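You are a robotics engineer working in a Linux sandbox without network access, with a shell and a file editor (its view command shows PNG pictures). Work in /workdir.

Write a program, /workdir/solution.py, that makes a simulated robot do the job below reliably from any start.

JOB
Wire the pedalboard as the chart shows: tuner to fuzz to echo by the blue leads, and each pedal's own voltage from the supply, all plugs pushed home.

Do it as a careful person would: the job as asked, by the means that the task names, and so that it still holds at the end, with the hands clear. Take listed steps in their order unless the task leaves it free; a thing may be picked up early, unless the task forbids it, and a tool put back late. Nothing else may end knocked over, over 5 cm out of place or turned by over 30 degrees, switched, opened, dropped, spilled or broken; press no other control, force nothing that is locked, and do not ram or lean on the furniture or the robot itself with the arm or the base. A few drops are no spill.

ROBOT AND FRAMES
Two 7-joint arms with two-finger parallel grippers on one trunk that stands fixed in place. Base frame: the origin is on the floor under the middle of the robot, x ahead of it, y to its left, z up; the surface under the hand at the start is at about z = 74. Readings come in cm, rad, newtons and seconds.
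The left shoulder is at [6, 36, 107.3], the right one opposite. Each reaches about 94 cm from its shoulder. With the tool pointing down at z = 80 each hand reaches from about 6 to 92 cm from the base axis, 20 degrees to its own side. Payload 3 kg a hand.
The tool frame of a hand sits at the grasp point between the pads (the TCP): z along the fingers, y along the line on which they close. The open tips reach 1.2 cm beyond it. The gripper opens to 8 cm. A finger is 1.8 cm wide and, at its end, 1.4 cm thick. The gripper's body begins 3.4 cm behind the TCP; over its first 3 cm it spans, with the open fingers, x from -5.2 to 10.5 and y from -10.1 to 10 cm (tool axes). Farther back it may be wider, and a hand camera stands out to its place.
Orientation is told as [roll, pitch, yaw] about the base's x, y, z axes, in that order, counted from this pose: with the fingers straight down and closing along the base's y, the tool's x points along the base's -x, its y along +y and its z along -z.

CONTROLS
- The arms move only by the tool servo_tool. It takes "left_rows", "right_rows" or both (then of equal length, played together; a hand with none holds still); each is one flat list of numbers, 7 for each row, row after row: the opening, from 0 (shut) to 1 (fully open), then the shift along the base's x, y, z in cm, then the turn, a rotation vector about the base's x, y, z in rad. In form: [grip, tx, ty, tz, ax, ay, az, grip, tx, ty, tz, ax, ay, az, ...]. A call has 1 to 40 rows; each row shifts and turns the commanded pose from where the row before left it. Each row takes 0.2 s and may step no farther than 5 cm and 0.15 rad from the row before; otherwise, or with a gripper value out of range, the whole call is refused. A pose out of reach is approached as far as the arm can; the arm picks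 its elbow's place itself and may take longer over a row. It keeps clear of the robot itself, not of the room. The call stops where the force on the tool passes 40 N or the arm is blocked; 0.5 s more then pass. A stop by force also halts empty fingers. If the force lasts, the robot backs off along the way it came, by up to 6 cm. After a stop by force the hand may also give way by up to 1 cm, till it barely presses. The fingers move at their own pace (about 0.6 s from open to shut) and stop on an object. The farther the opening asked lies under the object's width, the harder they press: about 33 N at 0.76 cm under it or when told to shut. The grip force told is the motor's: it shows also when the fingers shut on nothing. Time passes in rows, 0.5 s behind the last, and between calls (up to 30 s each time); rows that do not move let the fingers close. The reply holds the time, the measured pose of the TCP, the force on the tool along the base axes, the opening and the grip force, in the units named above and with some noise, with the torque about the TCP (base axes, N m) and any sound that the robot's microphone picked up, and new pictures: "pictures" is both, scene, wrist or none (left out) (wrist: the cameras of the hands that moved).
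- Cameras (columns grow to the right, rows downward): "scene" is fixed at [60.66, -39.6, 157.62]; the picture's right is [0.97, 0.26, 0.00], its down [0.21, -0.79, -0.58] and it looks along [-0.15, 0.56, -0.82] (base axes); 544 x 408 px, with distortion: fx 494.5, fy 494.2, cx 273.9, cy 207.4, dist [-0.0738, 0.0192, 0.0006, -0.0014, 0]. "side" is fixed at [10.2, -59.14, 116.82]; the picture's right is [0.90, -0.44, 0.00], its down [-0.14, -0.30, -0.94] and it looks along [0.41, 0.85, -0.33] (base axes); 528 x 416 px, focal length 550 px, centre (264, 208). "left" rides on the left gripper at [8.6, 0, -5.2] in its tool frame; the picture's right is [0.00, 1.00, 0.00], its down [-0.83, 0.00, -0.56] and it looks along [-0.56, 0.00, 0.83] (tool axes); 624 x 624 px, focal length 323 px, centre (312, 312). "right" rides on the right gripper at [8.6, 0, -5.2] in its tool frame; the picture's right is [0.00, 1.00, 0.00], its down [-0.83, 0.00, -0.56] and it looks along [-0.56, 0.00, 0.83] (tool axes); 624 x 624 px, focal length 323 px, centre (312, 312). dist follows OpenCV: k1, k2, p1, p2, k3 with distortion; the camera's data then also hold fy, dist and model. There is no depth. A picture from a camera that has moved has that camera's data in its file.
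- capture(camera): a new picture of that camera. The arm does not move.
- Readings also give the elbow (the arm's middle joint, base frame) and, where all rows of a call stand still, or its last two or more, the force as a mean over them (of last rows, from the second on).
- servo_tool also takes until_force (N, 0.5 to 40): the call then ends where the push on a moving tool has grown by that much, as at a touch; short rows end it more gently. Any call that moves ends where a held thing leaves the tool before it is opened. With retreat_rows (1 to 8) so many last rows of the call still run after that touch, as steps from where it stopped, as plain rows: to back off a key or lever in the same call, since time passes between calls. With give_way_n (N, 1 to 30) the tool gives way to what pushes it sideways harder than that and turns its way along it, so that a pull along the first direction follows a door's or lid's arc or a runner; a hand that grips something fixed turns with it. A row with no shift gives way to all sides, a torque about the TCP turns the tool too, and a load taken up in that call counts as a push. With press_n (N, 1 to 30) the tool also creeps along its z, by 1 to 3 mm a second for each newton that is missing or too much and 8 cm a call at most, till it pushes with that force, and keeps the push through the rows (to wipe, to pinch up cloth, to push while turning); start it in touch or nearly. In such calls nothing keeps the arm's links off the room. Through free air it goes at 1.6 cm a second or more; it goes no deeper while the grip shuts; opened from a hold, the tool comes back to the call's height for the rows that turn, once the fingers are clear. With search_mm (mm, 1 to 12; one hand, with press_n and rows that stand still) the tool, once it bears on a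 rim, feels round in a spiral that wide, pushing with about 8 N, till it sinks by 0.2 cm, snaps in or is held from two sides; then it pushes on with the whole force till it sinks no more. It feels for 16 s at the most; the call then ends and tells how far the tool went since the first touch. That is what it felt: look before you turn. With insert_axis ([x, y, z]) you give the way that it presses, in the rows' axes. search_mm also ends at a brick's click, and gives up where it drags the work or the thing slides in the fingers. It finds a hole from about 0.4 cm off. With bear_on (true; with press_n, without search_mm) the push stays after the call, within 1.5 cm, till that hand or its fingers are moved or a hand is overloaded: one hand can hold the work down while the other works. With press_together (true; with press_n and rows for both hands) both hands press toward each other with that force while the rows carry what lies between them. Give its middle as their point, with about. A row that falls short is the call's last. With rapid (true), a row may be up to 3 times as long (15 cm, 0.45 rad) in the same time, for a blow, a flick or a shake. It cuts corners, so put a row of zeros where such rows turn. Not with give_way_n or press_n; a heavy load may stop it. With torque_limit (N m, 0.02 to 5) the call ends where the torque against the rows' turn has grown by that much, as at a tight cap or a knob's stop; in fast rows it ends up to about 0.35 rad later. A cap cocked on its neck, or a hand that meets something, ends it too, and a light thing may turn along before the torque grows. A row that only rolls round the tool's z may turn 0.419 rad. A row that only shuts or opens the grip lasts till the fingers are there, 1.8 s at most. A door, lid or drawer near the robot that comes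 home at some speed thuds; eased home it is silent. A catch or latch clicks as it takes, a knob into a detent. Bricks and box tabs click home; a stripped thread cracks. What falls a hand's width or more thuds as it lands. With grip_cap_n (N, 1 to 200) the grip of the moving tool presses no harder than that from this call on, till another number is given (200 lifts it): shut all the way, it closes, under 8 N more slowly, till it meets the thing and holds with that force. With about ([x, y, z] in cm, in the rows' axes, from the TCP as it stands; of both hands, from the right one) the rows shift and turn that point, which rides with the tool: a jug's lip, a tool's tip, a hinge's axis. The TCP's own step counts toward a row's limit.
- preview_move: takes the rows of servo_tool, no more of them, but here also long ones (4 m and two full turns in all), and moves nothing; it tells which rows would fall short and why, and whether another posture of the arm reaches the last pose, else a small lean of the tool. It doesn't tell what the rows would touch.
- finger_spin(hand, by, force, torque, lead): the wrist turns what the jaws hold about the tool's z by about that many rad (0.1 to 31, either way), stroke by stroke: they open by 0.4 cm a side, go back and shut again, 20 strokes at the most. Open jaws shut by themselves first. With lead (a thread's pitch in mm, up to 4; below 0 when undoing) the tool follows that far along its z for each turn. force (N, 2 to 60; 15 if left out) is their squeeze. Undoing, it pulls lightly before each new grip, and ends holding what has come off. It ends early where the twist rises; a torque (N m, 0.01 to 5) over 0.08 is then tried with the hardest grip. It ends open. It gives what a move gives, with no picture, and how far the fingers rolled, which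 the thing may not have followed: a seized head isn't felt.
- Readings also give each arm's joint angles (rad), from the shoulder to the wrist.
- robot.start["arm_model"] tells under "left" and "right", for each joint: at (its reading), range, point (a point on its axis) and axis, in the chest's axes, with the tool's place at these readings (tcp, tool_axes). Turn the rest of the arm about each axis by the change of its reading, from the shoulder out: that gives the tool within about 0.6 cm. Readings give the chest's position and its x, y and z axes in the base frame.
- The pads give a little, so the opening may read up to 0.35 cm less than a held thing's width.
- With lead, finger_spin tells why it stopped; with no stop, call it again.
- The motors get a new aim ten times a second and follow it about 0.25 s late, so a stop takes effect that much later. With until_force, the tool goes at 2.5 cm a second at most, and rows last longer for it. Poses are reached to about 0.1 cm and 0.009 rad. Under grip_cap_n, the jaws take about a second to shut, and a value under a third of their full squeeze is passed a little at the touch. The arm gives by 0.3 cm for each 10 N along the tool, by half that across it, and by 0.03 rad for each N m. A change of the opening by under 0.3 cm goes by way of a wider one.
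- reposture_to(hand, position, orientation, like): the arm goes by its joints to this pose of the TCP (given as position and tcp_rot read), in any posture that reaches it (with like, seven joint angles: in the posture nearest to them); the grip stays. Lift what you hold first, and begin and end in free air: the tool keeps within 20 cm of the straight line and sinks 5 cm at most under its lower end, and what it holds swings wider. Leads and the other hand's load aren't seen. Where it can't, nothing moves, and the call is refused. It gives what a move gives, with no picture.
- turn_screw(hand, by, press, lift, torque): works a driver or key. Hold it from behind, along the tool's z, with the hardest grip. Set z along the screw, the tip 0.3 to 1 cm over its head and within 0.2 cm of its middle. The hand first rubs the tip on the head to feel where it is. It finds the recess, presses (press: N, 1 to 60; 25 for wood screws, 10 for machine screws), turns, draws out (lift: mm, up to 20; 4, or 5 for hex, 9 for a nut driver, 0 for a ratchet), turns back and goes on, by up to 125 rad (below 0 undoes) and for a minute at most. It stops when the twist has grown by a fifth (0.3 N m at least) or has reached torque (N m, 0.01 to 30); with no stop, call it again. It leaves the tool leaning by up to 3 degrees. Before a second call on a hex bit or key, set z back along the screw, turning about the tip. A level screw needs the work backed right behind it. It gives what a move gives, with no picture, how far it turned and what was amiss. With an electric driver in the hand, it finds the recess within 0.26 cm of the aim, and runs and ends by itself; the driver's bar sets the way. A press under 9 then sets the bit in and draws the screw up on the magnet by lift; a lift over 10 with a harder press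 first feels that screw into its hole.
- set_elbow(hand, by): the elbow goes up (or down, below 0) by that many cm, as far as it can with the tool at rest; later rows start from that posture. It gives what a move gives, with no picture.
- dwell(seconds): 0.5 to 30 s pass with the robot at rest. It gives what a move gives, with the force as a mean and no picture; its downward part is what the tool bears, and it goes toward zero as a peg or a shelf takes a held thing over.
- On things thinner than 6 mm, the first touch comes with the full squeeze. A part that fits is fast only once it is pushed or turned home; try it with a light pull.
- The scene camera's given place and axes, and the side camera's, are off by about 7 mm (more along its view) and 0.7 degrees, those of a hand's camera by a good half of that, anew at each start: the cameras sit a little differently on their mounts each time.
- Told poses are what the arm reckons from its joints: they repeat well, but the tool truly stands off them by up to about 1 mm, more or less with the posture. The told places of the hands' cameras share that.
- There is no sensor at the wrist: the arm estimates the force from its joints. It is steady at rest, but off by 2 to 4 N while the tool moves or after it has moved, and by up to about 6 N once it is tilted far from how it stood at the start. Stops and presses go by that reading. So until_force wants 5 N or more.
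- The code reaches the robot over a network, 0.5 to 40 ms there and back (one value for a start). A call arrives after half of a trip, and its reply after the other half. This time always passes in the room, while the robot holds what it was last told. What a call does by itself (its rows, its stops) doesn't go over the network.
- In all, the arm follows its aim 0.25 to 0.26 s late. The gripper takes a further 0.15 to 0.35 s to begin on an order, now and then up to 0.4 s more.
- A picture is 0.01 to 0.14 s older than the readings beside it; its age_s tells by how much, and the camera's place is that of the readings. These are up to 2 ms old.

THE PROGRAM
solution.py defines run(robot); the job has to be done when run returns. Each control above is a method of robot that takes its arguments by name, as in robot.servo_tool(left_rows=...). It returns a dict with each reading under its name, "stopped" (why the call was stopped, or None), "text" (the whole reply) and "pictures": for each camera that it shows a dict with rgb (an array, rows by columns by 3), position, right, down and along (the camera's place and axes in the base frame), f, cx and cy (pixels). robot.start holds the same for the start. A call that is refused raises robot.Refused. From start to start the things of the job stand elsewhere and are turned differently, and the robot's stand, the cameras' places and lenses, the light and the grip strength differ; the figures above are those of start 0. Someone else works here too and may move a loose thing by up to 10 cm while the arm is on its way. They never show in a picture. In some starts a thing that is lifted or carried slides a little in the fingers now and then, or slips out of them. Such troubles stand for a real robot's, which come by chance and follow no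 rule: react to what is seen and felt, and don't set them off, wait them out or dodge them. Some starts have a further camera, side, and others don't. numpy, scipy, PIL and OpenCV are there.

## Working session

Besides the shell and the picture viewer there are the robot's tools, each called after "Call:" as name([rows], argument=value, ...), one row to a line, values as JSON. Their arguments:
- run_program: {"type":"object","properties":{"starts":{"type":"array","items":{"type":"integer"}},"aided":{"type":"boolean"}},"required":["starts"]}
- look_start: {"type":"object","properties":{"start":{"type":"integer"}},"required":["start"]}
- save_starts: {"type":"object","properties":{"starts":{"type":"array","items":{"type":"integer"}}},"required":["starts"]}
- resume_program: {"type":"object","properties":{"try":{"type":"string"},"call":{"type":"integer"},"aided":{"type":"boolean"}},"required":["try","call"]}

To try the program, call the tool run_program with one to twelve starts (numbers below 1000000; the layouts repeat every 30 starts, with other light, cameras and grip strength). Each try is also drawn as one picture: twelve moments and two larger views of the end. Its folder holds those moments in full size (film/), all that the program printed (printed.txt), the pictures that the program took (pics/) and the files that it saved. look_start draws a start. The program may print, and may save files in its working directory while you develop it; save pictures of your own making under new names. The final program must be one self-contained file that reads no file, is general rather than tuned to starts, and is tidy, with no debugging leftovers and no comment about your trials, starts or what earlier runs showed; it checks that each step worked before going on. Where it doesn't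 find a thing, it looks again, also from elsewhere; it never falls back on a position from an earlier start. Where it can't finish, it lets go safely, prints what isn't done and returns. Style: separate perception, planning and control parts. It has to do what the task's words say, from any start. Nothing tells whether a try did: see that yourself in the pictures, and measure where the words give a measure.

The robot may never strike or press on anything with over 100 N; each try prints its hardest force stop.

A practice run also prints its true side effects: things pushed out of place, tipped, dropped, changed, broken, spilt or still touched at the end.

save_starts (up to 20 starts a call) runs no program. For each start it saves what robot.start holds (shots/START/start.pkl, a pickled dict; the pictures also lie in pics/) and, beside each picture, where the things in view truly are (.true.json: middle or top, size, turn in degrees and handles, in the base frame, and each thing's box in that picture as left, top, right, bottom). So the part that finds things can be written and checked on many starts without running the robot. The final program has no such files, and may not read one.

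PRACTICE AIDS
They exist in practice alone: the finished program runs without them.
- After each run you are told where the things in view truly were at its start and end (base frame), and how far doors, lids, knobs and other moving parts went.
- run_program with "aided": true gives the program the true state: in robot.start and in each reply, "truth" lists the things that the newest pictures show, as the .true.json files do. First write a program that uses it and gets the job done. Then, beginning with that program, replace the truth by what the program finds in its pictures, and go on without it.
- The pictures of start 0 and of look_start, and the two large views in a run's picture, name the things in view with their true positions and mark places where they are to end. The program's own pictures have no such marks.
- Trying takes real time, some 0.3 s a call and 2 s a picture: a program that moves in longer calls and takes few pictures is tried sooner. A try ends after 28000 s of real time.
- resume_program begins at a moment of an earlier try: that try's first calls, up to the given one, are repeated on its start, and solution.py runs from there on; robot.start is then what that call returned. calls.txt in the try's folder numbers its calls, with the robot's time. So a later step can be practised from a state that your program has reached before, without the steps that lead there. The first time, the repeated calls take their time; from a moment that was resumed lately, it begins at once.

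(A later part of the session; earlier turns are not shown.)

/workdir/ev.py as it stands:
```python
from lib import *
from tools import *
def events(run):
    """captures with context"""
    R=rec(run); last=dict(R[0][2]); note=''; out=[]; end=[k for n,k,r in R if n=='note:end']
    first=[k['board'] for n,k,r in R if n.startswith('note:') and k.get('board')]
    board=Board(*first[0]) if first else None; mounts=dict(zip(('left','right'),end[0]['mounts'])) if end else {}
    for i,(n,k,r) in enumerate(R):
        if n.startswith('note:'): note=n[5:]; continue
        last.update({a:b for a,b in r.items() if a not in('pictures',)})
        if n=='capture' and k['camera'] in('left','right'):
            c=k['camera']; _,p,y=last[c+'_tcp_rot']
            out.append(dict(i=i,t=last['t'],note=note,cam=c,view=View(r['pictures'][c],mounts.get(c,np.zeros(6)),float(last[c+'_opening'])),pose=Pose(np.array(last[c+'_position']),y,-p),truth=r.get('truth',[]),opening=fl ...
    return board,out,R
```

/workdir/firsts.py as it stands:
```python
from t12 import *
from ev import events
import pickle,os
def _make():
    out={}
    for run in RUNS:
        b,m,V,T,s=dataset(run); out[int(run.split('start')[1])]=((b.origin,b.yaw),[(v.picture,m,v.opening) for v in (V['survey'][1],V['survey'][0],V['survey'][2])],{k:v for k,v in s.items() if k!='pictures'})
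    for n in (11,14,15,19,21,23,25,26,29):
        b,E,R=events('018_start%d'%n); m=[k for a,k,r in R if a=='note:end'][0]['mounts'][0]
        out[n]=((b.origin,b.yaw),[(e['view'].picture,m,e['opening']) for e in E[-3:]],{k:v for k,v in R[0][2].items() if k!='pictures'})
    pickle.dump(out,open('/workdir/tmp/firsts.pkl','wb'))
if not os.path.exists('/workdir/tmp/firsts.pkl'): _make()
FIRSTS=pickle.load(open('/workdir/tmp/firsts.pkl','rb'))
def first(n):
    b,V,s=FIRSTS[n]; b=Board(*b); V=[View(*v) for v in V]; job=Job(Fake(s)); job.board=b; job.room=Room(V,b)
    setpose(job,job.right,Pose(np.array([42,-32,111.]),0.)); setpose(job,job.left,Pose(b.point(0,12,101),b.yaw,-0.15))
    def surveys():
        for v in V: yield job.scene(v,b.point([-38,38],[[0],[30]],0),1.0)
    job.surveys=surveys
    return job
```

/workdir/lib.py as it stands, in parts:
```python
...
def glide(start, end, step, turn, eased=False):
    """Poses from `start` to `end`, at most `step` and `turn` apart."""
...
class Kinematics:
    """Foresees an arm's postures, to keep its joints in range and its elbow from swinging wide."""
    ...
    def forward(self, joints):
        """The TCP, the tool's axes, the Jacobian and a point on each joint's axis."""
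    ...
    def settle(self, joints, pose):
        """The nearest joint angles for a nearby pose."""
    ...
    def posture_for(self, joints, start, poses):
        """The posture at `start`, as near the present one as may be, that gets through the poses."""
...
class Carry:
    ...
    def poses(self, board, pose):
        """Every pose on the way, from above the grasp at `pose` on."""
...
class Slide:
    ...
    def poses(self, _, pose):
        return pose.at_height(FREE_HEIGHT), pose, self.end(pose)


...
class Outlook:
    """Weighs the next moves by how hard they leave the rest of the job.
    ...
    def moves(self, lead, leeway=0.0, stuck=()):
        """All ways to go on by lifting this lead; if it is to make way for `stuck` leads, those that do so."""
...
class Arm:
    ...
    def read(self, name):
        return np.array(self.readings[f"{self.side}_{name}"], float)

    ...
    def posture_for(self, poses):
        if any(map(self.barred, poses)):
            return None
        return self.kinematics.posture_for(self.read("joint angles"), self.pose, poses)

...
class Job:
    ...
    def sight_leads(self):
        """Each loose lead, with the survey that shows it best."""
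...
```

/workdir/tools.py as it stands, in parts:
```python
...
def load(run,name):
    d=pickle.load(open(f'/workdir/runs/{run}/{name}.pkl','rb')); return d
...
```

```bash
cd /workdir && cat t13.py && cat tmp/sub.py && cat src/f_outlook.py
```

```text
from firsts import *
from rp import say,sayg,state,survey_scene
import time
from multiprocessing import Pool
def tell(b,g,p):
    at='%.0f,%.0f '%b.local(g.pose.position)+'c%.1f'%g.cost
    if isinstance(p,Slide): return 'DRAG %s y%.1f by %.0f,%.0f'%(at,wrap(g.pose.yaw-b.yaw),*b.local(b.origin+p.shift))+' turn %.1f'%p.turn
    return '%s %s>%s land %.0f%s'%(p.plug.kind.name if p.plug else 'CORD%.1f'%g.width,at,p.socket.name if p.socket else 'LAY',p.landing.side,' lean' if p.landing.lean else '')
def seq(o,b,wired,leads,lays,shown=None):
    txt=[]
    while leads:
        opts=[]
        for lead in leads:
            others=leads-{lead}; wires=[w for w in CHART if w not in wired and w[0].kind is lead.kind]; lift=o.lift_cost(lead,wired,others)
            takes={p:o.take_cost(lead,p,wired,others) for p in lead.plugs+((None,) if lead in o.leads else ())}
            for plug,spot in takes.items():
                at='(%.0f,%.0f)'%b.local(plug.middle) if plug else '(U%.0f,%.0f)'%b.local(lead.apex.position)
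                for w in wires:
                    rest=o.remainder(wired|{w},others,lays)
                    if plug:
                        for la,side in o.landings(w,lead.bend(plug),wired,others)[:1]:
                            opts.append((lift+spot+la+rest+MISREAD_COST*lead.doubt,'%s%+d%s[%.1f %.1f %.1f]'%('BCDA'[CHART.index(w)],lead.bend(plug),at,spot,lift,la),wired|{w},others,lays))
                    if lead in o.leads: opts.append((lift+spot+LAY_COST+RETRY_COST+rest,'%s??%s[%.1f %.1f]'%('BCDA'[CHART.index(w)],at,spot,lift),wired|{w},others,lays))
                if wires and lays and lead in o.leads:
                    for laid,side in o.slots.items():
                        if laid.kind is lead.kind and o.lay_cost(laid,wired,others)<LAY_COST+1:
                            opts.append((lift+spot+o.lay_cost(laid,wired,others)+o.remainder(wired,others|{laid},lays-1),'lay%s>%.0f[%.1f %.1f]'%(at,side,spot,lift),wired,others|{laid},lays-1))
        if not opts: break
        _,t,wired,leads,lays=min(opts,key=lambda x:x[0]); txt.append(t)
    return ' '.join(txt)
def plan(job,leads):
    sc=next(iter(leads.values()))
    b=job.board; t=time.time()
    try: lead,c=job.decide(leads)
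    except Trouble as e: return 'TROUBLE %s'%e
    t2=time.time(); o=Outlook(sc,leads,job.memory); sides=sorted(set(o.slots.values()))
    out='%s L%.0f R%.0f %s %.0fs | '%(''.join(l.kind.name[2]+str(len(l.plugs))+'?'*int(l.doubt>0.15) for l in leads),sides[-1],sides[0],c and '%s %.1f %s'%(c.arm.side[0],c.cost,tell(b,c.grasp,c.move)),t2-t)
    if not c: return out+'UNWIRE '+wire_over(lead,sc,job.filled)[0].name
    others=o.leads-{lead}
    if isinstance(c.move,Slide): return out
    if c.move.socket: return out+seq(o,b,sc.wires|{w for w in CHART if c.move.socket in w},others,2)
    side=c.move.landing.side-c.move.landing.aside
    return out+seq(o,b,sc.wires,others|{min((l for l in o.slots if l.kind is lead.kind),key=lambda l:abs(o.slots[l]-side))},1)
def one(a):
    if ':' in a:
        run,t,*laid=a.split(':'); job,e=state(run,float(t)); job.memory.laid=[float(x) for x in laid]; job.memory.shuffles=len(laid)
        import rp; es=[x for x in rp._cache[run][1] if e['t']<=x['t']<e['t']+6 and x['pose'].position[2]>100]
        job.surveys=lambda:(survey_scene(job,x) for x in es); return a+' '+plan(job,job.sight_leads())
    job=first(int(a)); return a+' '+plan(job,job.sight_leads())
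if __name__=='__main__':
    with Pool(2) as p:
        for line in p.imap(one,sys.argv[1:] or [str(n) for n in sorted(FIRSTS)]): print(line,flush=True)
def sub(path,old,new,count=1):
    path='/workdir/src/'+path
    s=open(path).read(); assert old in s,(path,old); open(path,'w').write(s.replace(old,new,count))
def between(path,start,end,new):
    path='/workdir/src/'+path
    s=open(path).read(); i=s.index(start); j=s.index(end,i) if end else len(s); open(path,'w').write(s[:i]+new+s[j:])
# ======================================================================================
# Planning: the order of the work
# ======================================================================================

LAY_COST, TRAP_COST, COVERED_COST, RETRY_COST = 2.8, 0.5, 6.0, 5.0
IDLE_COST, HOOK_COST, MISREAD_COST, STUCK_COST = 6.0, 8.0, 8.0, 12.0
SCATTER = np.array([[0.0, 0.0], [1.6, -1.0], [-1.6, -1.0], [0.0, 3.0]])      # of a plug that is let down: side and out
DRAGS = [shift for shift in product((-9.0, -4.5, 0.0, 4.5, 9.0), (-4.0, 0.0, 4.0, 8.0, 12.0)) if any(shift)]


def wires_for(kind, wired):
    """The wires that a lead of this kind can still become."""
    return [wire for wire in CHART if wire not in wired and wire[0].kind is kind]


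def first_socket(wire, bend):
    """The socket to fill first, so that the other plug comes to lie toward its own."""
    return wire[1] if bend > 0 else wire[0]


def wire_over(lead, scene, filled):
    """The uppermost of the finished wires that lie nearest a lead's plugs; `filled` tells the order."""
    side, out = scene.board.local(np.array([plug.middle for plug in lead.plugs]))
    left, right = min(scene.wires, key=lambda wire: outside_loop(wire, side, out).min())
    crossing = [wire for wire in scene.wires if wire[0].side > right.side and wire[1].side < left.side]
    return max(crossing, key=lambda wire: filled.index(wire[0]))


class Memory:
    """What has been tried, so that it is not tried the same way again."""

    def __init__(self):
        self.mishaps = []         # the poses of grasps that came to nothing
        self.landings = []        # (socket, side) of the latest landings after which the other plug could not be taken
        self.laid = []            # the sides at which leads were laid down, the latest last
        self.undone = Counter()   # the wires that had to be taken out again
        self.shuffles = 0         # how often a lead was only laid down elsewhere since the last finished wire
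        self.drags = 0            # how often one was dragged since one was lifted

    @contextmanager
    def trying(self, grasp):
        """Remember this grasp if what is done with it goes wrong."""
        try:
            yield
        except Exception:
            self.mishaps.append(grasp.pose)
            raise

    def price(self, grasp):
        return grasp.cost + sum(0.7 + 1.3 * (abs(pose.yaw - grasp.pose.yaw) < 0.25) for pose in self.mishaps
                                if np.linalg.norm(pose.position - grasp.pose.position) < 1.5)

    def layer(self, lead, board):
        """The later a lead was laid down, the higher its layer; zero for one that lies as it was found."""
        side, _ = board.local(np.mean([plug.middle for plug in lead.plugs], 0))
        facing = np.mean([np.cos(plug.yaw - board.yaw) for plug in lead.plugs]) > 0.7
        near = [(abs(side - where) - 0.5 * k, k) for k, where in enumerate(self.laid, 1) if abs(side - where) < 6.5]
        return min(near)[1] if near and facing else 0

    def lays_near(self, side):
        """How often a lead was laid down about here since the last finished wire."""
        return sum(abs(side - where) < 6.5 for where in self.laid[::-1][:self.shuffles])

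    def failed_landings(self, socket):
        return [side for first, side in self.landings if first is socket]


class Handle:
    """A part by which to take a lead: the ways the hand fits over it, and how they fare as the table changes.

    Each cost is an array with a row for each place where the part may lie, and a column for each way.
    """

    def __init__(self, board, grasps, scatter, plug=None):
        self.board, self.plug, self.width = board, plug, grasps[0].width if grasps else 0.0
        grasps = [grasp.widened(0.3, 0.3) for grasp in grasps]
        self.cost = np.array([grasp.cost - 0.4 for grasp in grasps]) + 0 * scatter[:, :1]
        shifts = board.shift(*scatter.T)
        self.fingers = np.reshape([grasp.footprint(3)[0] for grasp in grasps], (-1, 18, 3)) + shifts[:, None, None]
        self.gates = np.reshape([grasp.gates() for grasp in grasps], (-1, 2, 9, 3)) + shifts[:, None, None, None]
        self.front = plug.point([plug.kind.hold, plug.kind.tip]) + shifts[:, None] if plug else None
        self.by_wire, self.by_lead = cache(self.by_wire), cache(self.by_lead)

    def by_wire(self, wire):
        outside = outside_loop(wire, *self.board.local(self.fingers))
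        cost = cord_cost(np.maximum(outside.min(-1), -outside.max(-1)) - 0.2) + 1.0 * (outside.max(-1) < 0)
        if self.plug:
            outside = outside_loop(wire, *self.board.local(self.front))
            cost = cost + 2.0 * (np.maximum(outside.min(-1), -outside.max(-1)) < 1.2)[:, None]
        return cost

    def by_lead(self, lead, own):
        plugs = sum(plug_cost(plug.gap(self.fingers).min(-1)) for plug in lead.plugs if plug is not self.plug)
        if own:
            return plugs
        under = np.interp(lead.gap(self.fingers).min(-1), [0.1, 0.5], [1.0, 0.0])
        return (plugs + under * np.interp(self.width, [0.6, 1.05, 1.4], [3.0, 1.6, 0.8])
                + 0.5 * pinch_cost(lead, self.gates))

    def best(self, wired, lead, others, most):
        """The cost to expect, when these wires are in and these other leads lie about."""
        cost = (self.cost + sum(map(self.by_wire, wired)) + sum(self.by_lead(other, False) for other in others)
                + (self.by_lead(lead, True) if lead else 0.0))
        best = cost.min(-1, initial=np.inf)
        return np.where(best < FAIR_GRASP, best, np.minimum(4 * best - 3 * FAIR_GRASP, most)).mean()


class Outlook:
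    """Weighs the next moves by how hard they leave the rest of the job.

    A plug cannot be taken beside the raised cords of finished wires, and a lead should not be lifted
    from under a wire or another lead. So it may pay to lay a lead aside first.
    """

    def __init__(self, scene, sights, memory):
        """`sights` holds the scene that shows each loose lead."""
        self.scene, self.board, self.wired = scene, scene.board, scene.wires
        self.sights, self.leads, self.memory = sights, frozenset(sights), memory
        for name in ("free", "handle", "cord_handle", "take_cost", "resting", "landings", "crowding", "touches",
                     "cover_cost", "hooked", "remainder"):
            setattr(self, name, cache(getattr(self, name)))
        self.slots = {}
        for kind in (PATCH, POWER):
            sides = [side for side in np.arange(40.0, -40.0, -0.5)
                     if self.free(side - kind.fall.spread, side + kind.fall.spread)]
            self.slots.update({laid_lead(self.board, kind, side): side for side in {*sides[::7], *sides[-1:]}})

    def free(self, right, left):
        """Whether the table has room for a lead to come down between these sides."""
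        places = self.board.point(np.linspace(right, left, 6), [[5.0], [9.0], [13.0], [17.0]], TABLE)
        return (self.scene.room.left - places[1:, :, 1]).min() > 1.5 and self.scene.room.to_tall(places).min() > 1.0

    # ---- How hard a lead is to take, to lift and to let down ----

    def handle(self, plug, doubt):
        grasps = stances(self.scene, plug.point(plug.kind.hold - 0.3), plug.yaw, plug.kind.radius)
        return Handle(self.board, list(grasps), doubt * SCATTER[:4 if doubt else 1], plug)

    def cord_handle(self, lead):
        grasps = [replace(grasp, cost=grasp.cost + cost)
                  for place, direction, cost in bend_places(self.sights[lead], lead)
                  for grasp in stances(self.scene, place, direction, lead.kind.cord_radius, CORD_SLANTS)]
        return Handle(self.board, grasps, SCATTER[:1])

    def take_cost(self, lead, plug, wired, others):
        """The cost of taking a lead by this plug, or by its cord."""
        handle = self.handle(plug, 0.6 * (lead not in self.leads)) if plug else self.cord_handle(lead)
        return handle.best(wired, lead, others, STUCK_COST + 4.0 * len(wired))

    def crowding(self, lead, wire):
        """From 0 for a lead that lies well clear of this wire, to 1 for one that reaches into its loop."""
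        outside = outside_loop(wire, *self.board.local(on_table(lead.spine)))
        return np.interp(outside.min(), [-1.0, 2.0], [1.0, 0.0])

    def touches(self, lead, other):
        return other.gap(lead.spine).min() < (0.0 if {lead, other} <= self.leads else 1.0)

    def cover_cost(self, lead, other):
        """The cost of lifting a lead that touches another, and may bring it along."""
        if not self.touches(lead, other):
            return 0.0
        mine, its = (self.memory.layer(each, self.board) if each in self.leads else np.inf for each in (lead, other))
        if mine != its or mine == np.inf:
            return 0.5 if mine > its else COVERED_COST
        return COVERED_COST * (0.3 if lead.kind is other.kind else lies_under(self.sights[lead].ground, lead, other))

    def hooked(self, lead, others):
        """Whether a stiff lead was found across its like. It drags that along unless it is lifted by its bend."""
        found = [each for each in (lead, *others)
                 if each.kind is PATCH and each in self.leads and not self.memory.layer(each, self.board)]
        return len(found) == 2 and lead in found and self.touches(*found)

    def lift_cost(self, lead, wired, others):
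        trap = TRAP_COST + 0.5 * HOOK_COST * self.hooked(lead, others)
        return (trap * sum(self.crowding(lead, wire) for wire in wired) + 5.0 * max(0.8 - lead.plugs[0].quality, 0)
                + sum(self.cover_cost(lead, other) for other in others))

    def lay_cost(self, laid, wired, others):
        """The cost of laying a lead down like this. It comes to lie anyhow where it meets a wire or another lead."""
        return (LAY_COST + 4.0 * sum(self.crowding(laid, wire) for wire in wired)
                + sum((4.0 if other.kind is laid.kind else 1.0) * self.touches(laid, other) for other in others))

    def resting(self, socket, offset):
        """The other plug of a lead in this socket, where it should come to lie."""
        place = self.board.point(socket.side + offset, socket.kind.fall.plug_out, TABLE)
        return self.handle(Plug(socket.kind, place, self.board.yaw + SPLAY * offset), 1.0)

    def landings(self, wire, bend, wired, others):
        """Where to let down the lead for this wire: (cost, side), the best first."""
        socket, options = first_socket(wire, bend), []
        failed = self.memory.failed_landings(socket) if wired == self.wired and others <= self.leads else []
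        for offset in np.arange(7.5, 18.1, 1.5):
            rest = socket.side + bend * offset
            side = rest - bend * socket.kind.fall.drift
            if self.free(*sorted([side, rest + bend * 2.5])):
                cost = (self.resting(socket, bend * offset).best(wired, None, others, RETRY_COST)
                        + 0.12 * abs(offset - 13.0) + 0.4 * len(set(CHART[:CHART.index(wire)]) - wired)
                        + sum(1.5 + 1.2 * (abs(side - old) < 2.5) for old in failed)
                        + 2.0 * self.memory.undone[wire] * len(others))
                options.append((cost, side))
        return sorted(options)

    def remainder(self, wired, leads, lays):
        """The cost of the best way to wire these leads, laying at most so many of them aside."""
        totals = [3 * STUCK_COST * len(leads)]
        for lead in leads:
            others = leads - {lead}
            wires = wires_for(lead.kind, wired)
            lift, hook = self.lift_cost(lead, wired, others), HOOK_COST * self.hooked(lead, others)
            takes = {plug: hook + self.take_cost(lead, plug, wired, others) for plug in lead.plugs}
            for wire in wires:
                direct = [take + cost + MISREAD_COST * lead.doubt for plug, take in takes.items()
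                          for cost, _ in self.landings(wire, lead.bend(plug), wired, others)[:1]]
                if lead in self.leads:
                    take = min(self.take_cost(lead, None, wired, others), *takes.values())
                    direct.append(take + LAY_COST + RETRY_COST)
                totals.append(lift + min(direct, default=2 * STUCK_COST) + self.remainder(wired | {wire}, others, lays))
            if wires and lays and lead in self.leads:
                costs = {laid: self.lay_cost(laid, wired, others) for laid in self.slots if laid.kind is lead.kind}
                totals += [lift + take + cost + self.remainder(wired, others | {laid}, lays - 1)
                           for laid, cost in costs.items() if cost < LAY_COST + 1.0]
        return min(totals) if leads else 0.0

    # ---- The next moves, each as (cost, grasp, move) ----

    def carries(self, plug, grasps, cost, socket, landing):
        end = landing.end(self.board, 0.0) if socket else landing.laid(self.board, 0.0)
        if self.scene.clearance(end, 3.0) > 0.8:
            for lean in (0.0, 0.5):
                carry = Carry(plug, socket, replace(landing, lean=lean))
                yield from ((cost + 0.6 * lean, grasp, carry) for grasp in grasps)

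    def beginnings(self, plug, grasps, bend, wires, others, cost):
        """Ways to begin one of these wires with this plug."""
        for wire in wires:
            later = self.remainder(self.wired | {wire}, others, 2)
            for landing_cost, side in self.landings(wire, bend, self.wired, others)[:4]:
                yield from self.carries(plug, grasps, cost + landing_cost + later,
                                        first_socket(wire, bend), Landing.by_plug(plug.kind.fall, side, bend))

    def places(self, slots, others, to_beat=np.inf):
        """What it costs to lay down a lead like each of `slots`, as (cost, side); more if the rest gets no easier."""
        reluctance = 0.5 * max(self.memory.shuffles - 1, 0) ** 2
        later = {laid: self.remainder(self.wired, others | {laid}, 1) for laid in slots}
        return [(reluctance + self.lay_cost(laid, self.wired, others) + cost + IDLE_COST * (cost > to_beat)
                 + 2.0 * self.memory.lays_near(self.slots[laid]), self.slots[laid]) for laid, cost in later.items()]

    def plug_lays(self, plug, grasps, bend, places, cost):
        """Ways to lay a lead down anew by this plug."""
        fall = replace(plug.kind.fall, bow=0.5 * plug.kind.fall.bow)
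        for later, side in places:
            landing = Landing.by_plug(fall, side + bend * (BEND_RADIUS + 0.6 - fall.drift), bend)
            yield from self.carries(plug, grasps, cost + later + 0.3, None, landing)

    def cord_lays(self, lead, grasps, places, cost):
        """Ways to lay a lead down anew by its cord."""
        spread = lead.kind.fall.spread
        for (later, side), grasp in product(places, grasps):
            landing = Landing.by_cord(lead, grasp.pose, side)
            askew = abs(abs(landing.turn) - np.pi / 2) * (1.0 if lead.kind is PATCH else 0.7)
            if askew < 0.7 and landing.out > 21.0 and self.free(side - spread, side + spread + 1.5 + 3.0 * askew):
                yield from self.carries(None, [grasp], cost + later + 2.0 * askew ** 2, None, landing)

    def fair(self, grasps, leeway=0.0):
        return [grasp for grasp in grasps if self.memory.price(grasp) < FAIR_GRASP + leeway][:16]

    def moves(self, lead, leeway=0.0, stuck=()):
        """All ways to go on by lifting this lead; if it is to make way for `stuck` leads, those that do so."""
        scene, others = self.sights[lead], self.leads - {lead}
        wires, slots = wires_for(lead.kind, self.wired), [laid for laid in self.slots if laid.kind is lead.kind]
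        for way in map(self.way_out, stuck):
            wires = [wire for wire in wires if outside_loop(wire, *self.board.local(way)).min() > 2.0]
            slots = [laid for laid in slots
                     if laid.gap(way).min() > 1.0 and self.lay_cost(laid, self.wired, others) < LAY_COST + 1.0]
        ways = {plug: self.fair(plug_grasps(scene, plug), leeway) for plug in lead.plugs if plug.quality}
        settled = self.memory.layer(lead, self.board) and any(ways.values()) and not stuck
        places = self.places(slots, others, self.remainder(self.wired, self.leads, 1) - 1.0 if settled else np.inf)
        cost, misread = self.lift_cost(lead, self.wired, others), MISREAD_COST * lead.doubt
        by_plug = cost + misread + HOOK_COST * self.hooked(lead, others)
        for plug, grasps in ways.items():
            if grasps:
                yield from self.beginnings(plug, grasps, lead.bend(plug), wires, others, by_plug)
                yield from self.plug_lays(plug, grasps, lead.bend(plug), places, by_plug)
        yield from self.cord_lays(lead, self.fair(bend_grasps(scene, lead), leeway), places, cost + 0.3 * misread)

    # ---- Freeing a lead that is stuck ----

    def way_out(self, lead):
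        """The places that a lead covers, and those that it has to cross to get clear of the board."""
        spine = on_table(lead.spine)
        out = np.clip(LAID_OUT - self.board.local(spine)[1].min(), 0.0, 8.0)
        return np.linspace(spine, spine + self.board.shift(0.0, out), 8)

    def in_way(self, stuck):
        """The leads that lie in the way of the stuck ones, the nearest first."""
        ways = [self.way_out(one) for one in stuck]
        leads = [lead for lead in self.leads - set(stuck) if any(lead.gap(way).min() < 0.5 for way in ways)]
        return sorted(leads, key=lambda lead: min(lead.gap(one.spine).min() for one in stuck))

    def drag_cost(self, lead, moved):
        """How hard a lead will be to take when it has been dragged; infinite if that is no help."""
        room, others = self.scene.room, self.leads - {lead}
        plugs = np.array([plug.point([lead.kind.boot, lead.kind.tip]) for plug in (*moved.plugs, *lead.plugs)])
        after, before = np.split(np.minimum(room.to_edge(plugs), room.to_tall(plugs)).min(-1), 2)
        if (after < np.minimum(before - 0.3, 3.0)).any():
            return np.inf
        takes = [self.take_cost(moved, plug, self.wired, others) for plug in moved.plugs]
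        return (min(takes) + 0.05 * sum(takes) + self.lift_cost(moved, self.wired, others)
                + 8.0 * np.mean(room.to_edge(moved.cord) < 0.0)) if min(takes) < 2 * FAIR_GRASP else np.inf

    def drags(self, lead, leeway):
        """Ways to drag a lead by its cord, so that one of its plugs comes out into the open.

        Fingers at a slant swing the cord round as they shut; the hand turns on the way to make up for that.
        """
        scene = self.sights[lead]
        for place, direction, off_middle in list(cord_places(scene, lead, CORD_LENGTH))[::2]:
            slants = {grasp: wrap(grasp.pose.yaw - facing) for facing in (direction, direction + np.pi) for grasp
                      in self.fair(best_first(grasps_at(scene, place, facing, lead.kind.cord_radius)), leeway)[:2]}
            for (side, out), swing in product(DRAGS, (0.0, -0.7, 0.7) if off_middle > 11.0 else (0.0,)):
                shift = self.board.shift(side, out)
                slides = {grasp: Slide(shift, swing - slant) for grasp, slant in slants.items()}
                if able := [grasp for grasp in slides if scene.can_drag(grasp, slides[grasp].end(grasp.pose))]:
                    cost = self.drag_cost(lead, lead.dragged(place, shift, swing))
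                    cost += (0.08 * np.hypot(side, out) + 0.6 * abs(swing)
                             + np.interp(scene.room.to_edge(place + shift), [1.0, 6.0], [1.5, 0.0]))
                    yield from ((cost, grasp, slides[grasp]) for grasp in able if cost < np.inf)

    def rakes(self, lead):
        """Ways to rake a lead away from the board with shut fingers, which are set down behind it or on it."""
        scene, shift = self.sights[lead], self.board.shift(0.0, RAKE_LENGTH)
        for plug, along, behind in product(lead.plugs, np.arange(1.5, -5.0, -1.5), np.arange(2.2, -0.5, -0.6)):
            side, out = self.board.local(plug.point(along))
            for stance in stances(scene, self.board.point(side, out - behind, TABLE), self.board.yaw, 0.0, [0.0]):
                grasp = stance.widened(0.1, 0.1)
                under = grasp.footprint()[0]
                if (out < LAID_OUT and scene.cord_room(under) > CORD_MARGIN
                        and scene.can_drag(grasp, grasp.pose.shifted(shift))):
                    way = np.linspace(under, under + shift, 8)
                    crossed = sum(other.gap(way).min() < 0.5 for other in self.leads - {lead})
                    yield (3.0 * scene.clutter(under).mean() + abs(behind - 2.0) + 0.2 * abs(along + 3.0) + crossed,
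                           grasp, Slide(shift))

    def waits(self, lead):
        """Whether a lead that cannot be taken now should get free once the other loose leads are gone."""
        now, alone = (min(self.take_cost(lead, plug, self.wired, others) for plug in (*lead.plugs, None))
                      for others in (self.leads - {lead}, frozenset()))
        return alone < min(FAIR_GRASP, now) - 1.0 and self.memory.shuffles < 3

    def trapped(self, lead):
        """Whether a plug of this lead lies under or beside a finished wire."""
        side, out = self.board.local(np.array([plug.middle for plug in lead.plugs]))
        return any(outside_loop(wire, side, out).min() < 5.0 for wire in self.wired)

    def withdrawals(self, wire, socket, again):
        """Ways to go on by drawing out the only plug of this wire, which is in `socket`; it may go in `again`."""
        plug, bend = seated_plug(self.board, socket), 1 if socket is wire[1] else -1
        grasps = [socket_grasp(plug, tilt) for tilt in (0.0, 0.2)]
        places = self.places([laid for laid in self.slots if laid.kind is plug.kind], self.leads)
        yield from self.plug_lays(plug, grasps, bend, places, 0.0)
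        yield from self.beginnings(plug, grasps, bend, [wire] if again else [], self.leads, 0.0)
```

```bash
cd /workdir && cat > tmp/elb5.py <<'E'
# coarse prediction vs fine prediction, over random carry paths of each layout
import sys; sys.path.insert(0,'/workdir')
from firsts import *
import lib, pickle
from multiprocessing import Pool
np.set_printoptions(precision=2,suppress=True,linewidth=200)
def trace(K,q,st,poses,step,turn):
    Q=[q]; E=[]
    for end in poses:
        for p in glide(st,end,step,turn):
            q=K.settle(q,p); Q.append(q); E.append(K.forward(q)[3][3,1])
        st=end
    return np.array(Q),np.array(E)
def one(n):
    job=first(n); out=[]; orig=Kinematics.follows
    leads=job.sight_leads(); o=Outlook(next(iter(leads.values())),leads,job.memory)
    opts=[x for l in leads for x in o.moves(l)]; rng=np.random.default_rng(n)
    K=job.left.kinematics
    for i in rng.permutation(len(opts))[:40]:
        _,g,m=opts[i]; poses=m.poses(job.board,g.pose)
        q=job.left.posture_for(poses)
        if q is None: out.append(None); continue
        Qc,Ec=trace(K,q,job.left.pose,poses,8,0.4); Qf,Ef=trace(K,q,job.left.pose,poses,1.5,0.08)
        lim=max((K.limits[:,0]-Qf).max(),(Qf-K.limits[:,1]).max())
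        out.append((n,Ec.max(),Ef.max(),lim,*abs(np.diff(Qc,axis=0)).max(0),*abs(Qc[-1]-Qf[-1])))
    return out
if __name__=='__main__':
    with Pool(2) as p: R=sum(p.map(one,sorted(FIRSTS)),[])
    pickle.dump(R,open('/workdir/tmp/elb5.pkl','wb'))
    A=np.array([r for r in R if r]); print(len(R),len(A))
    print('fine max pct',np.percentile(A[:,2],[50,90,95,99,100]),'limits',np.percentile(A[:,3],[50,90,95,99,100]))
    print('joint steps pct'); print(np.percentile(A[:,4:11],[50,90,95,99,100],axis=0))
    for a in A[np.argsort(-A[:,2])[:25]]: print(a)
    print()
    for a in A[np.argsort(-A[:,3])[:25]]: print(a)
E
time python tmp/elb5.py
```

```text
1200 969
fine max pct [35.16 37.47 37.89 41.93 48.  ] limits [-0.37 -0.08 -0.05  0.69  1.16]
joint steps pct
[[0.14 0.21 0.14 0.2  0.25 0.21 0.36]
 [0.43 0.3  0.48 0.25 0.54 0.28 0.54]
 [0.61 0.35 0.67 0.27 0.63 0.31 0.61]
 [1.02 0.44 1.03 0.32 0.79 0.38 0.76]
 [1.56 0.8  1.85 0.44 1.32 0.54 0.97]]
[ 8.   33.3  48.   -0.25  0.75  0.27  0.74  0.18  0.55  0.25  0.46  1.7   1.22  1.96  0.01  1.8   0.03  1.28]
[15.   35.14 47.69 -0.69  0.44  0.22  0.46  0.14  0.24  0.23  0.23  1.81  1.53  1.9   0.    1.66  0.01  1.1 ]
[11.   32.32 45.63 -0.36  0.7   0.22  0.65  0.25  0.29  0.22  0.27  1.82  1.31  2.01  0.01  1.65  0.05  1.15]
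[10.   33.33 45.56 -0.33  0.72  0.28  0.71  0.18  0.68  0.28  0.55  1.91  1.23  2.11  0.    1.55  0.01  1.1 ]
[ 5.   34.85 44.99 -0.56  0.47  0.18  0.52  0.19  0.31  0.22  0.37  1.83  1.55  1.92  0.02  1.63  0.08  1.07]
[ 8.   36.11 44.8  -0.3   1.17  0.26  1.27  0.2   0.5   0.23  0.31  0.5   0.12  0.48  0.04  0.54  0.12  0.36]
[19.   33.36 44.23 -0.57  0.59  0.23  0.63  0.18  0.53  0.21  0.37  1.74  1.62  1.81  0.02  1.75  0.1   1.13]
[ 8.   36.11 43.91  1.16  0.53  0.37  0.61  0.17  0.75  0.24  0.59  1.76  0.76  2.33  0.01  2.55  0.04  1.92]
[25.   32.52 42.27 -0.43  0.41  0.4   0.5   0.21  0.69  0.26  0.45  1.75  1.98  1.53  0.02  1.79  0.11  0.99]
[ 9.   35.54 41.99  0.39  0.96  0.21  0.97  0.21  0.55  0.26  0.46  0.25  0.1   0.26  0.02  0.16  0.14  0.07]
[18.   31.35 41.9  -0.38  1.03  0.23  1.02  0.18  0.51  0.22  0.34  1.79  1.36  1.97  0.02  1.67  0.08  1.15]
[ 6.   37.51 41.7  -0.22  0.71  0.26  0.62  0.19  0.38  0.21  0.35  0.23  0.08  0.22  0.02  0.24  0.08  0.16]
[ 8.   34.33 41.59 -0.33  1.2   0.26  1.3   0.21  0.49  0.22  0.31  0.47  0.13  0.45  0.04  0.51  0.13  0.34]
[11.   37.02 40.73  1.04  0.3   0.3   0.39  0.16  0.36  0.27  0.39  1.34  0.92  1.78  0.05  1.96  0.2   1.4 ]
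[27.   37.57 40.58 -0.32  0.66  0.27  0.71  0.14  0.71  0.22  0.38  0.15  0.07  0.14  0.02  0.17  0.08  0.1 ]
[13.   37.64 40.5  -0.29  0.34  0.27  0.41  0.12  0.51  0.22  0.38  0.15  0.06  0.14  0.02  0.16  0.08  0.1 ]
[ 8.   36.03 40.43 -0.24  0.71  0.22  0.72  0.18  0.61  0.22  0.47  0.29  0.03  0.22  0.02  0.4   0.04  0.29]
[ 2.   37.02 40.2  -0.16  0.9   0.3   0.84  0.17  0.69  0.24  0.63  0.21  0.03  0.16  0.02  0.28  0.04  0.21]
[ 0.   34.95 40.07 -0.22  0.69  0.33  0.79  0.17  0.73  0.23  0.53  0.41  0.08  0.33  0.05  0.5   0.12  0.36]
[ 2.   36.4  40.01 -0.05  0.52  0.36  0.74  0.22  0.99  0.25  0.76  0.06  0.01  0.19  0.02  0.5   0.    0.37]
[13.   37.73 39.97 -0.27  1.17  0.32  1.22  0.19  0.74  0.24  0.63  0.55  0.08  0.5   0.03  0.58  0.08  0.4 ]
[20.   37.81 39.7  -0.07  0.15  0.29  0.19  0.17  0.49  0.25  0.38  0.02  0.    0.09  0.01  0.26  0.    0.2 ]
[10.   32.23 39.27 -0.57  1.12  0.22  1.11  0.2   0.41  0.22  0.37  1.98  1.56  1.95  0.03  1.35  0.12  0.84]
[10.   37.38 39.23 -0.37  0.91  0.31  0.92  0.19  0.67  0.21  0.57  0.07  0.04  0.08  0.01  0.09  0.04  0.05]
[ 2.   36.7  39.23 -0.27  1.28  0.31  1.26  0.18  0.7   0.26  0.55  0.48  0.09  0.43  0.03  0.5   0.09  0.35]

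[ 8.   36.11 43.91  1.16  0.53  0.37  0.61  0.17  0.75  0.24  0.59  1.76  0.76  2.33  0.01  2.55  0.04  1.92]
[21.   32.31 32.95  1.06  0.42  0.32  0.45  0.13  0.31  0.19  0.44  1.72  1.    2.09  0.01  1.94  0.03  1.42]
[11.   37.02 40.73  1.04  0.3   0.3   0.39  0.16  0.36  0.27  0.39  1.34  0.92  1.78  0.05  1.96  0.2   1.4 ]
[18.   37.06 36.68  0.93  0.28  0.3   0.34  0.19  0.34  0.21  0.51  1.6   1.52  1.76  0.02  1.88  0.07  1.26]
[ 2.   31.79 31.9   0.92  0.34  0.29  0.46  0.16  0.51  0.25  0.44  1.97  0.78  2.44  0.02  2.13  0.05  1.6 ]
[ 2.   33.63 33.21  0.86  0.27  0.23  0.3   0.16  0.29  0.3   0.43  1.58  1.08  1.95  0.01  2.04  0.06  1.48]
[20.   34.67 34.34  0.85  0.22  0.29  0.24  0.12  0.39  0.18  0.42  1.49  1.49  1.69  0.03  2.01  0.13  1.36]
[21.   33.49 33.01  0.83  0.97  0.41  1.04  0.14  0.51  0.22  0.45  5.55  0.09  5.84  0.3   1.26  0.3   1.58]
[28.   36.98 37.06  0.8   0.32  0.25  0.43  0.17  0.29  0.26  0.5   1.61  1.64  1.71  0.03  1.89  0.14  1.23]
[13.   33.26 32.96  0.79  0.19  0.3   0.23  0.13  0.38  0.26  0.45  1.5   1.49  1.69  0.02  2.    0.11  1.35]
[15.   37.33 37.21  0.64  0.49  0.27  0.49  0.34  0.29  0.25  0.4   1.55  1.61  1.68  0.04  1.96  0.2   1.28]
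[13.   33.51 33.32  0.53  0.2   0.37  0.24  0.14  0.47  0.27  0.41  1.41  1.35  1.7   0.02  2.1   0.09  1.46]
[26.   33.96 33.95  0.49  1.02  0.32  1.2   0.44  0.44  0.37  0.85  1.85  1.71  1.86  0.05  1.65  0.24  1.03]
[ 9.   35.54 41.99  0.39  0.96  0.21  0.97  0.21  0.55  0.26  0.46  0.25  0.1   0.26  0.02  0.16  0.14  0.07]
[ 1.   35.01 35.29  0.33  0.59  0.35  0.72  0.34  0.35  0.31  0.62  1.71  1.6   1.8   0.05  1.78  0.25  1.15]
[21.   32.27 33.97  0.16  0.77  0.36  0.85  0.17  0.5   0.25  0.37  0.15  0.04  0.03  0.04  0.46  0.04  0.34]
[13.   34.2  33.59  0.14  0.33  0.39  0.42  0.09  0.56  0.3   0.64  0.47  0.17  0.41  0.01  0.16  0.25  0.05]
[27.   34.16 33.73  0.09  0.58  0.21  0.68  0.09  0.45  0.2   0.36  0.06  0.01  0.05  0.01  0.03  0.02  0.02]
[ 9.   36.75 36.24  0.09  0.28  0.55  0.33  0.11  0.73  0.3   0.54  0.23  0.32  0.18  0.    0.17  0.33  0.01]
[ 6.   36.55 35.79  0.06  0.23  0.38  0.28  0.12  0.46  0.29  0.42  0.49  0.29  0.42  0.02  0.25  0.35  0.09]
[27.   34.49 34.11  0.04  0.21  0.21  0.26  0.1   0.28  0.17  0.37  0.18  0.31  0.17  0.01  0.2   0.31  0.03]
[13.   37.43 35.53  0.02  0.2   0.56  0.23  0.22  0.86  0.3   0.62  0.38  0.3   0.34  0.03  0.29  0.33  0.12]
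[21.   33.49 35.99  0.    0.26  0.4   0.3   0.27  0.45  0.26  0.48  0.14  0.07  0.12  0.01  0.11  0.09  0.06]
[15.   36.15 35.52 -0.01  0.29  0.24  0.25  0.17  0.42  0.29  0.4   0.17  0.02  0.17  0.01  0.22  0.02  0.14]
[28.   35.8  35.23 -0.01  0.24  0.22  0.3   0.11  0.34  0.18  0.37  0.27  0.42  0.21  0.    0.22  0.42  0.01]
real	2m19.216s
user	4m20.462s
sys	0m0.619s
```

```bash
cd /workdir && python - <<'E'
import re
s=open('tmp/elb5.py').read()
s=s.replace("out.append((n,Ec.max(),Ef.max(),lim,*abs(np.diff(Qc,axis=0)).max(0),*abs(Qc[-1]-Qf[-1])))","out.append((n,Qc,Ec,Qf,Ef,abs(q-job.left.read('joint angles')).max(),job.left.pose,poses))")
s=s[:s.index("    A=np.array")]
open('tmp/elb5.py','w').write(s)
E
time python tmp/elb5.py; cat > tmp/elb6.py <<'E'
import sys; sys.path.insert(0,'/workdir')
from lib import *
import pickle
np.set_printoptions(precision=2,suppress=True,linewidth=200)
R=[r for r in pickle.load(open('/workdir/tmp/elb5.pkl','rb')) if r]
s=pickle.load(open('/workdir/tmp/elb.pkl','rb'))[0][3]; K=Kinematics(s['arm_model']['left'],np.array(s['chest position']),s['chest axes'])
rows=[]
for n,Qc,Ec,Qf,Ef,dq,st,poses in R:
    m=np.hypot(Qc[:,1],np.cos(Qc[:,2])).min(); w=np.hypot(Qc[:,5],np.cos(Qc[:,4])).min(); b=np.hypot(Qc[:,1],Qc[:,5]).min()
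    rows.append((n,m,w,b,abs(Qc[:,2]).max(),abs(Qc[:,0]).max(),Ec.max(),Ef.max(),abs(Qc[-1]-Qf[-1]).max(),dq,abs(np.diff(Qc[:,0])).max()))
A=np.array(rows); bad=(A[:,7]>39)|(A[:,8]>0.6)
print(len(A),bad.sum())
for a in A[bad]: print(a)
for t in (0.2,0.3,0.4,0.5,0.6,0.7): print('m',t,(A[:,1]<t).sum(),(bad&(A[:,1]>=t)).sum(),A[A[:,1]>=t,7].max())
print('start q',R[0][1][0])
E
python tmp/elb6.py
```

```text
969 58
[ 0.    0.25  0.41  0.32  2.34  1.77 34.95 40.07  0.5   1.    0.69]
[ 0.    0.32  0.46  0.48  2.28  1.69 32.82 24.74  1.88  1.    0.58]
[ 0.    0.14  0.67  0.48  2.59  2.11 31.1  27.39  2.13  0.86  0.82]
[ 0.    0.41  0.52  0.62  2.21  1.59 34.07 24.39  1.89  1.    0.38]
[ 0.    0.39  0.5   0.4   2.55  2.09 33.61 29.21  2.02  0.86  0.88]
[ 0.    0.3   0.43  0.38  2.32  1.73 36.53 28.97  2.03  1.    0.61]
[ 0.    0.29  0.52  0.62  2.21  1.59 35.36 24.39  2.04  1.    0.38]
[ 0.    0.35  0.52  0.62  2.21  1.59 34.26 24.53  1.84  1.    0.38]
[ 1.    0.23  0.93  0.3   2.67  1.82 35.01 35.29  1.8   0.53  0.59]
[ 2.    0.28  0.62  0.22  2.53  2.36 37.02 40.2   0.28  1.    0.9 ]
[ 2.    0.39  0.44  0.32  2.5   2.19 36.7  39.23  0.5   1.    1.28]
[ 2.    0.5   0.55  0.13  1.2   0.47 36.4  40.01  0.5   0.35  0.52]
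[ 2.    0.35  0.61  0.45  2.49  1.37 33.63 33.21  2.04  0.18  0.27]
[ 2.    0.17  0.47  0.37  2.73  1.71 31.79 31.9   2.44  0.18  0.34]
[ 4.    0.23  0.97  0.63  2.56  1.98 33.23 34.92  1.86  0.    0.38]
[ 5.    0.25  0.91  0.41  2.61  2.34 34.85 44.99  1.92  0.    0.47]
[ 6.    0.62  0.48  0.54  2.2   1.23 36.47 35.81  0.63  0.35  0.28]
[ 6.    0.47  0.5   0.45  2.2   1.09 33.88 33.85  2.32  0.    0.33]
[ 6.    0.11  0.76  0.29  2.54  2.53 37.51 41.7   0.24  0.84  0.71]
[ 8.    0.14  0.63  0.3   2.46  2.1  34.33 41.59  0.51  0.86  1.2 ]
[ 8.    0.27  0.74  0.44  2.53  2.41 33.3  48.    1.96  0.    0.75]
[ 8.    0.13  0.62  0.27  2.46  2.11 36.11 44.8   0.54  0.86  1.17]
[ 8.    0.23  0.64  0.27  2.52  2.18 36.03 40.43  0.4   0.86  0.71]
[ 8.    0.32  0.31  0.35  2.69  2.35 36.11 43.91  2.55  0.35  0.53]
[ 9.    0.18  0.41  0.35  2.55  2.02 35.54 41.99  0.26  0.88  0.96]
[ 9.    0.17  0.58  0.55  2.57  2.07 23.35 38.58  1.84  1.06  0.51]
[10.    0.37  0.99  0.28  2.68  2.19 32.23 39.27  1.98  0.    1.12]
[10.    0.25  0.64  0.4   2.66  2.51 37.38 39.23  0.09  1.04  0.91]
[10.    0.32  0.82  0.32  2.61  2.48 33.33 45.56  2.11  0.18  0.72]
[11.    0.35  0.75  0.53  2.49  1.84 37.02 40.73  1.96  0.71  0.3 ]
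[11.    0.39  0.84  0.35  2.62  2.39 32.32 45.63  2.01  0.    0.7 ]
[13.    0.43  0.49  0.3   2.7   2.27 32.42 26.64  1.87  0.86  1.22]
[13.    0.38  0.43  0.31  2.46  2.02 37.73 39.97  0.58  0.98  1.17]
[13.    0.46  0.69  0.59  2.35  1.16 33.51 33.32  2.1   0.35  0.2 ]
[13.    0.46  0.55  0.37  2.2   1.69 37.64 40.5   0.16  0.98  0.34]
[13.    0.46  0.33  0.23  2.41  1.89 33.65 24.84  2.11  0.98  1.56]
[13.    0.38  0.77  0.64  2.34  1.17 33.26 32.96  2.    0.35  0.19]
[13.    0.39  0.5   0.47  2.26  1.78 37.22 24.53  1.85  0.98  0.45]
[15.    0.29  0.89  0.46  2.53  2.43 35.14 47.69  1.9   0.    0.44]
[15.    0.37  0.82  0.39  2.55  1.68 37.33 37.21  1.96  0.52  0.49]
[18.    0.25  0.81  0.77  2.4   1.46 37.06 36.68  1.88  0.71  0.28]
[18.    0.42  0.86  0.33  2.62  2.21 31.35 41.9   1.97  0.    1.03]
[19.    0.3   0.9   0.39  2.56  2.23 33.36 44.23  1.81  0.    0.59]
[20.    0.94  0.83  0.14  0.38  0.34 37.81 39.7   0.26  0.    0.15]
[20.    0.38  0.77  0.58  2.32  1.3  34.67 34.34  2.01  0.53  0.22]
[20.    0.19  0.49  0.4   2.54  2.39 37.25 30.65  1.95  1.03  0.94]
[21.    0.45  0.46  0.38  2.48  2.19 37.03 24.74  1.79  0.95  1.  ]
[21.    0.41  0.18  0.4   2.7   1.73 28.17 24.25  0.76  0.82  0.77]
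[21.    0.22  0.41  0.32  2.32  1.99 37.99 29.93  2.05  0.95  0.68]
[21.    0.3   0.62  0.56  2.58  1.36 32.31 32.95  2.09  0.17  0.42]
[21.    0.34  0.12  0.36  2.81  1.86 33.49 33.01  5.84  0.35  0.97]
[22.    0.2   0.98  0.49  2.62  2.02 32.39 36.7   1.88  0.    0.31]
[25.    0.14  0.96  0.44  2.59  2.13 32.18 37.48  2.11  0.    0.33]
[25.    0.32  0.8   0.41  2.24  1.94 32.52 42.27  1.98  0.    0.41]
[25.    0.12  1.    0.53  2.69  2.06 32.53 34.97  2.02  0.    0.5 ]
[26.    0.56  1.    0.31  2.71  1.83 33.96 33.95  1.86  0.18  1.02]
[27.    0.22  0.49  0.41  2.41  2.   37.57 40.58  0.17  1.06  0.66]
[28.    0.13  0.83  0.69  2.32  1.51 36.98 37.06  1.89  0.71  0.32]
m 0.2 26 46 48.0039296993913
m 0.3 75 32 45.63289482588506
m 0.4 144 13 41.901661667071096
m 0.5 206 3 39.701356881046586
m 0.6 255 2 39.701356881046586
m 0.7 284 1 39.701356881046586
start q [ 0.2  -0.13  0.25  2.36  0.09  1.06  0.25]
real	2m19.683s
user	4m22.313s
sys	0m0.565s
```

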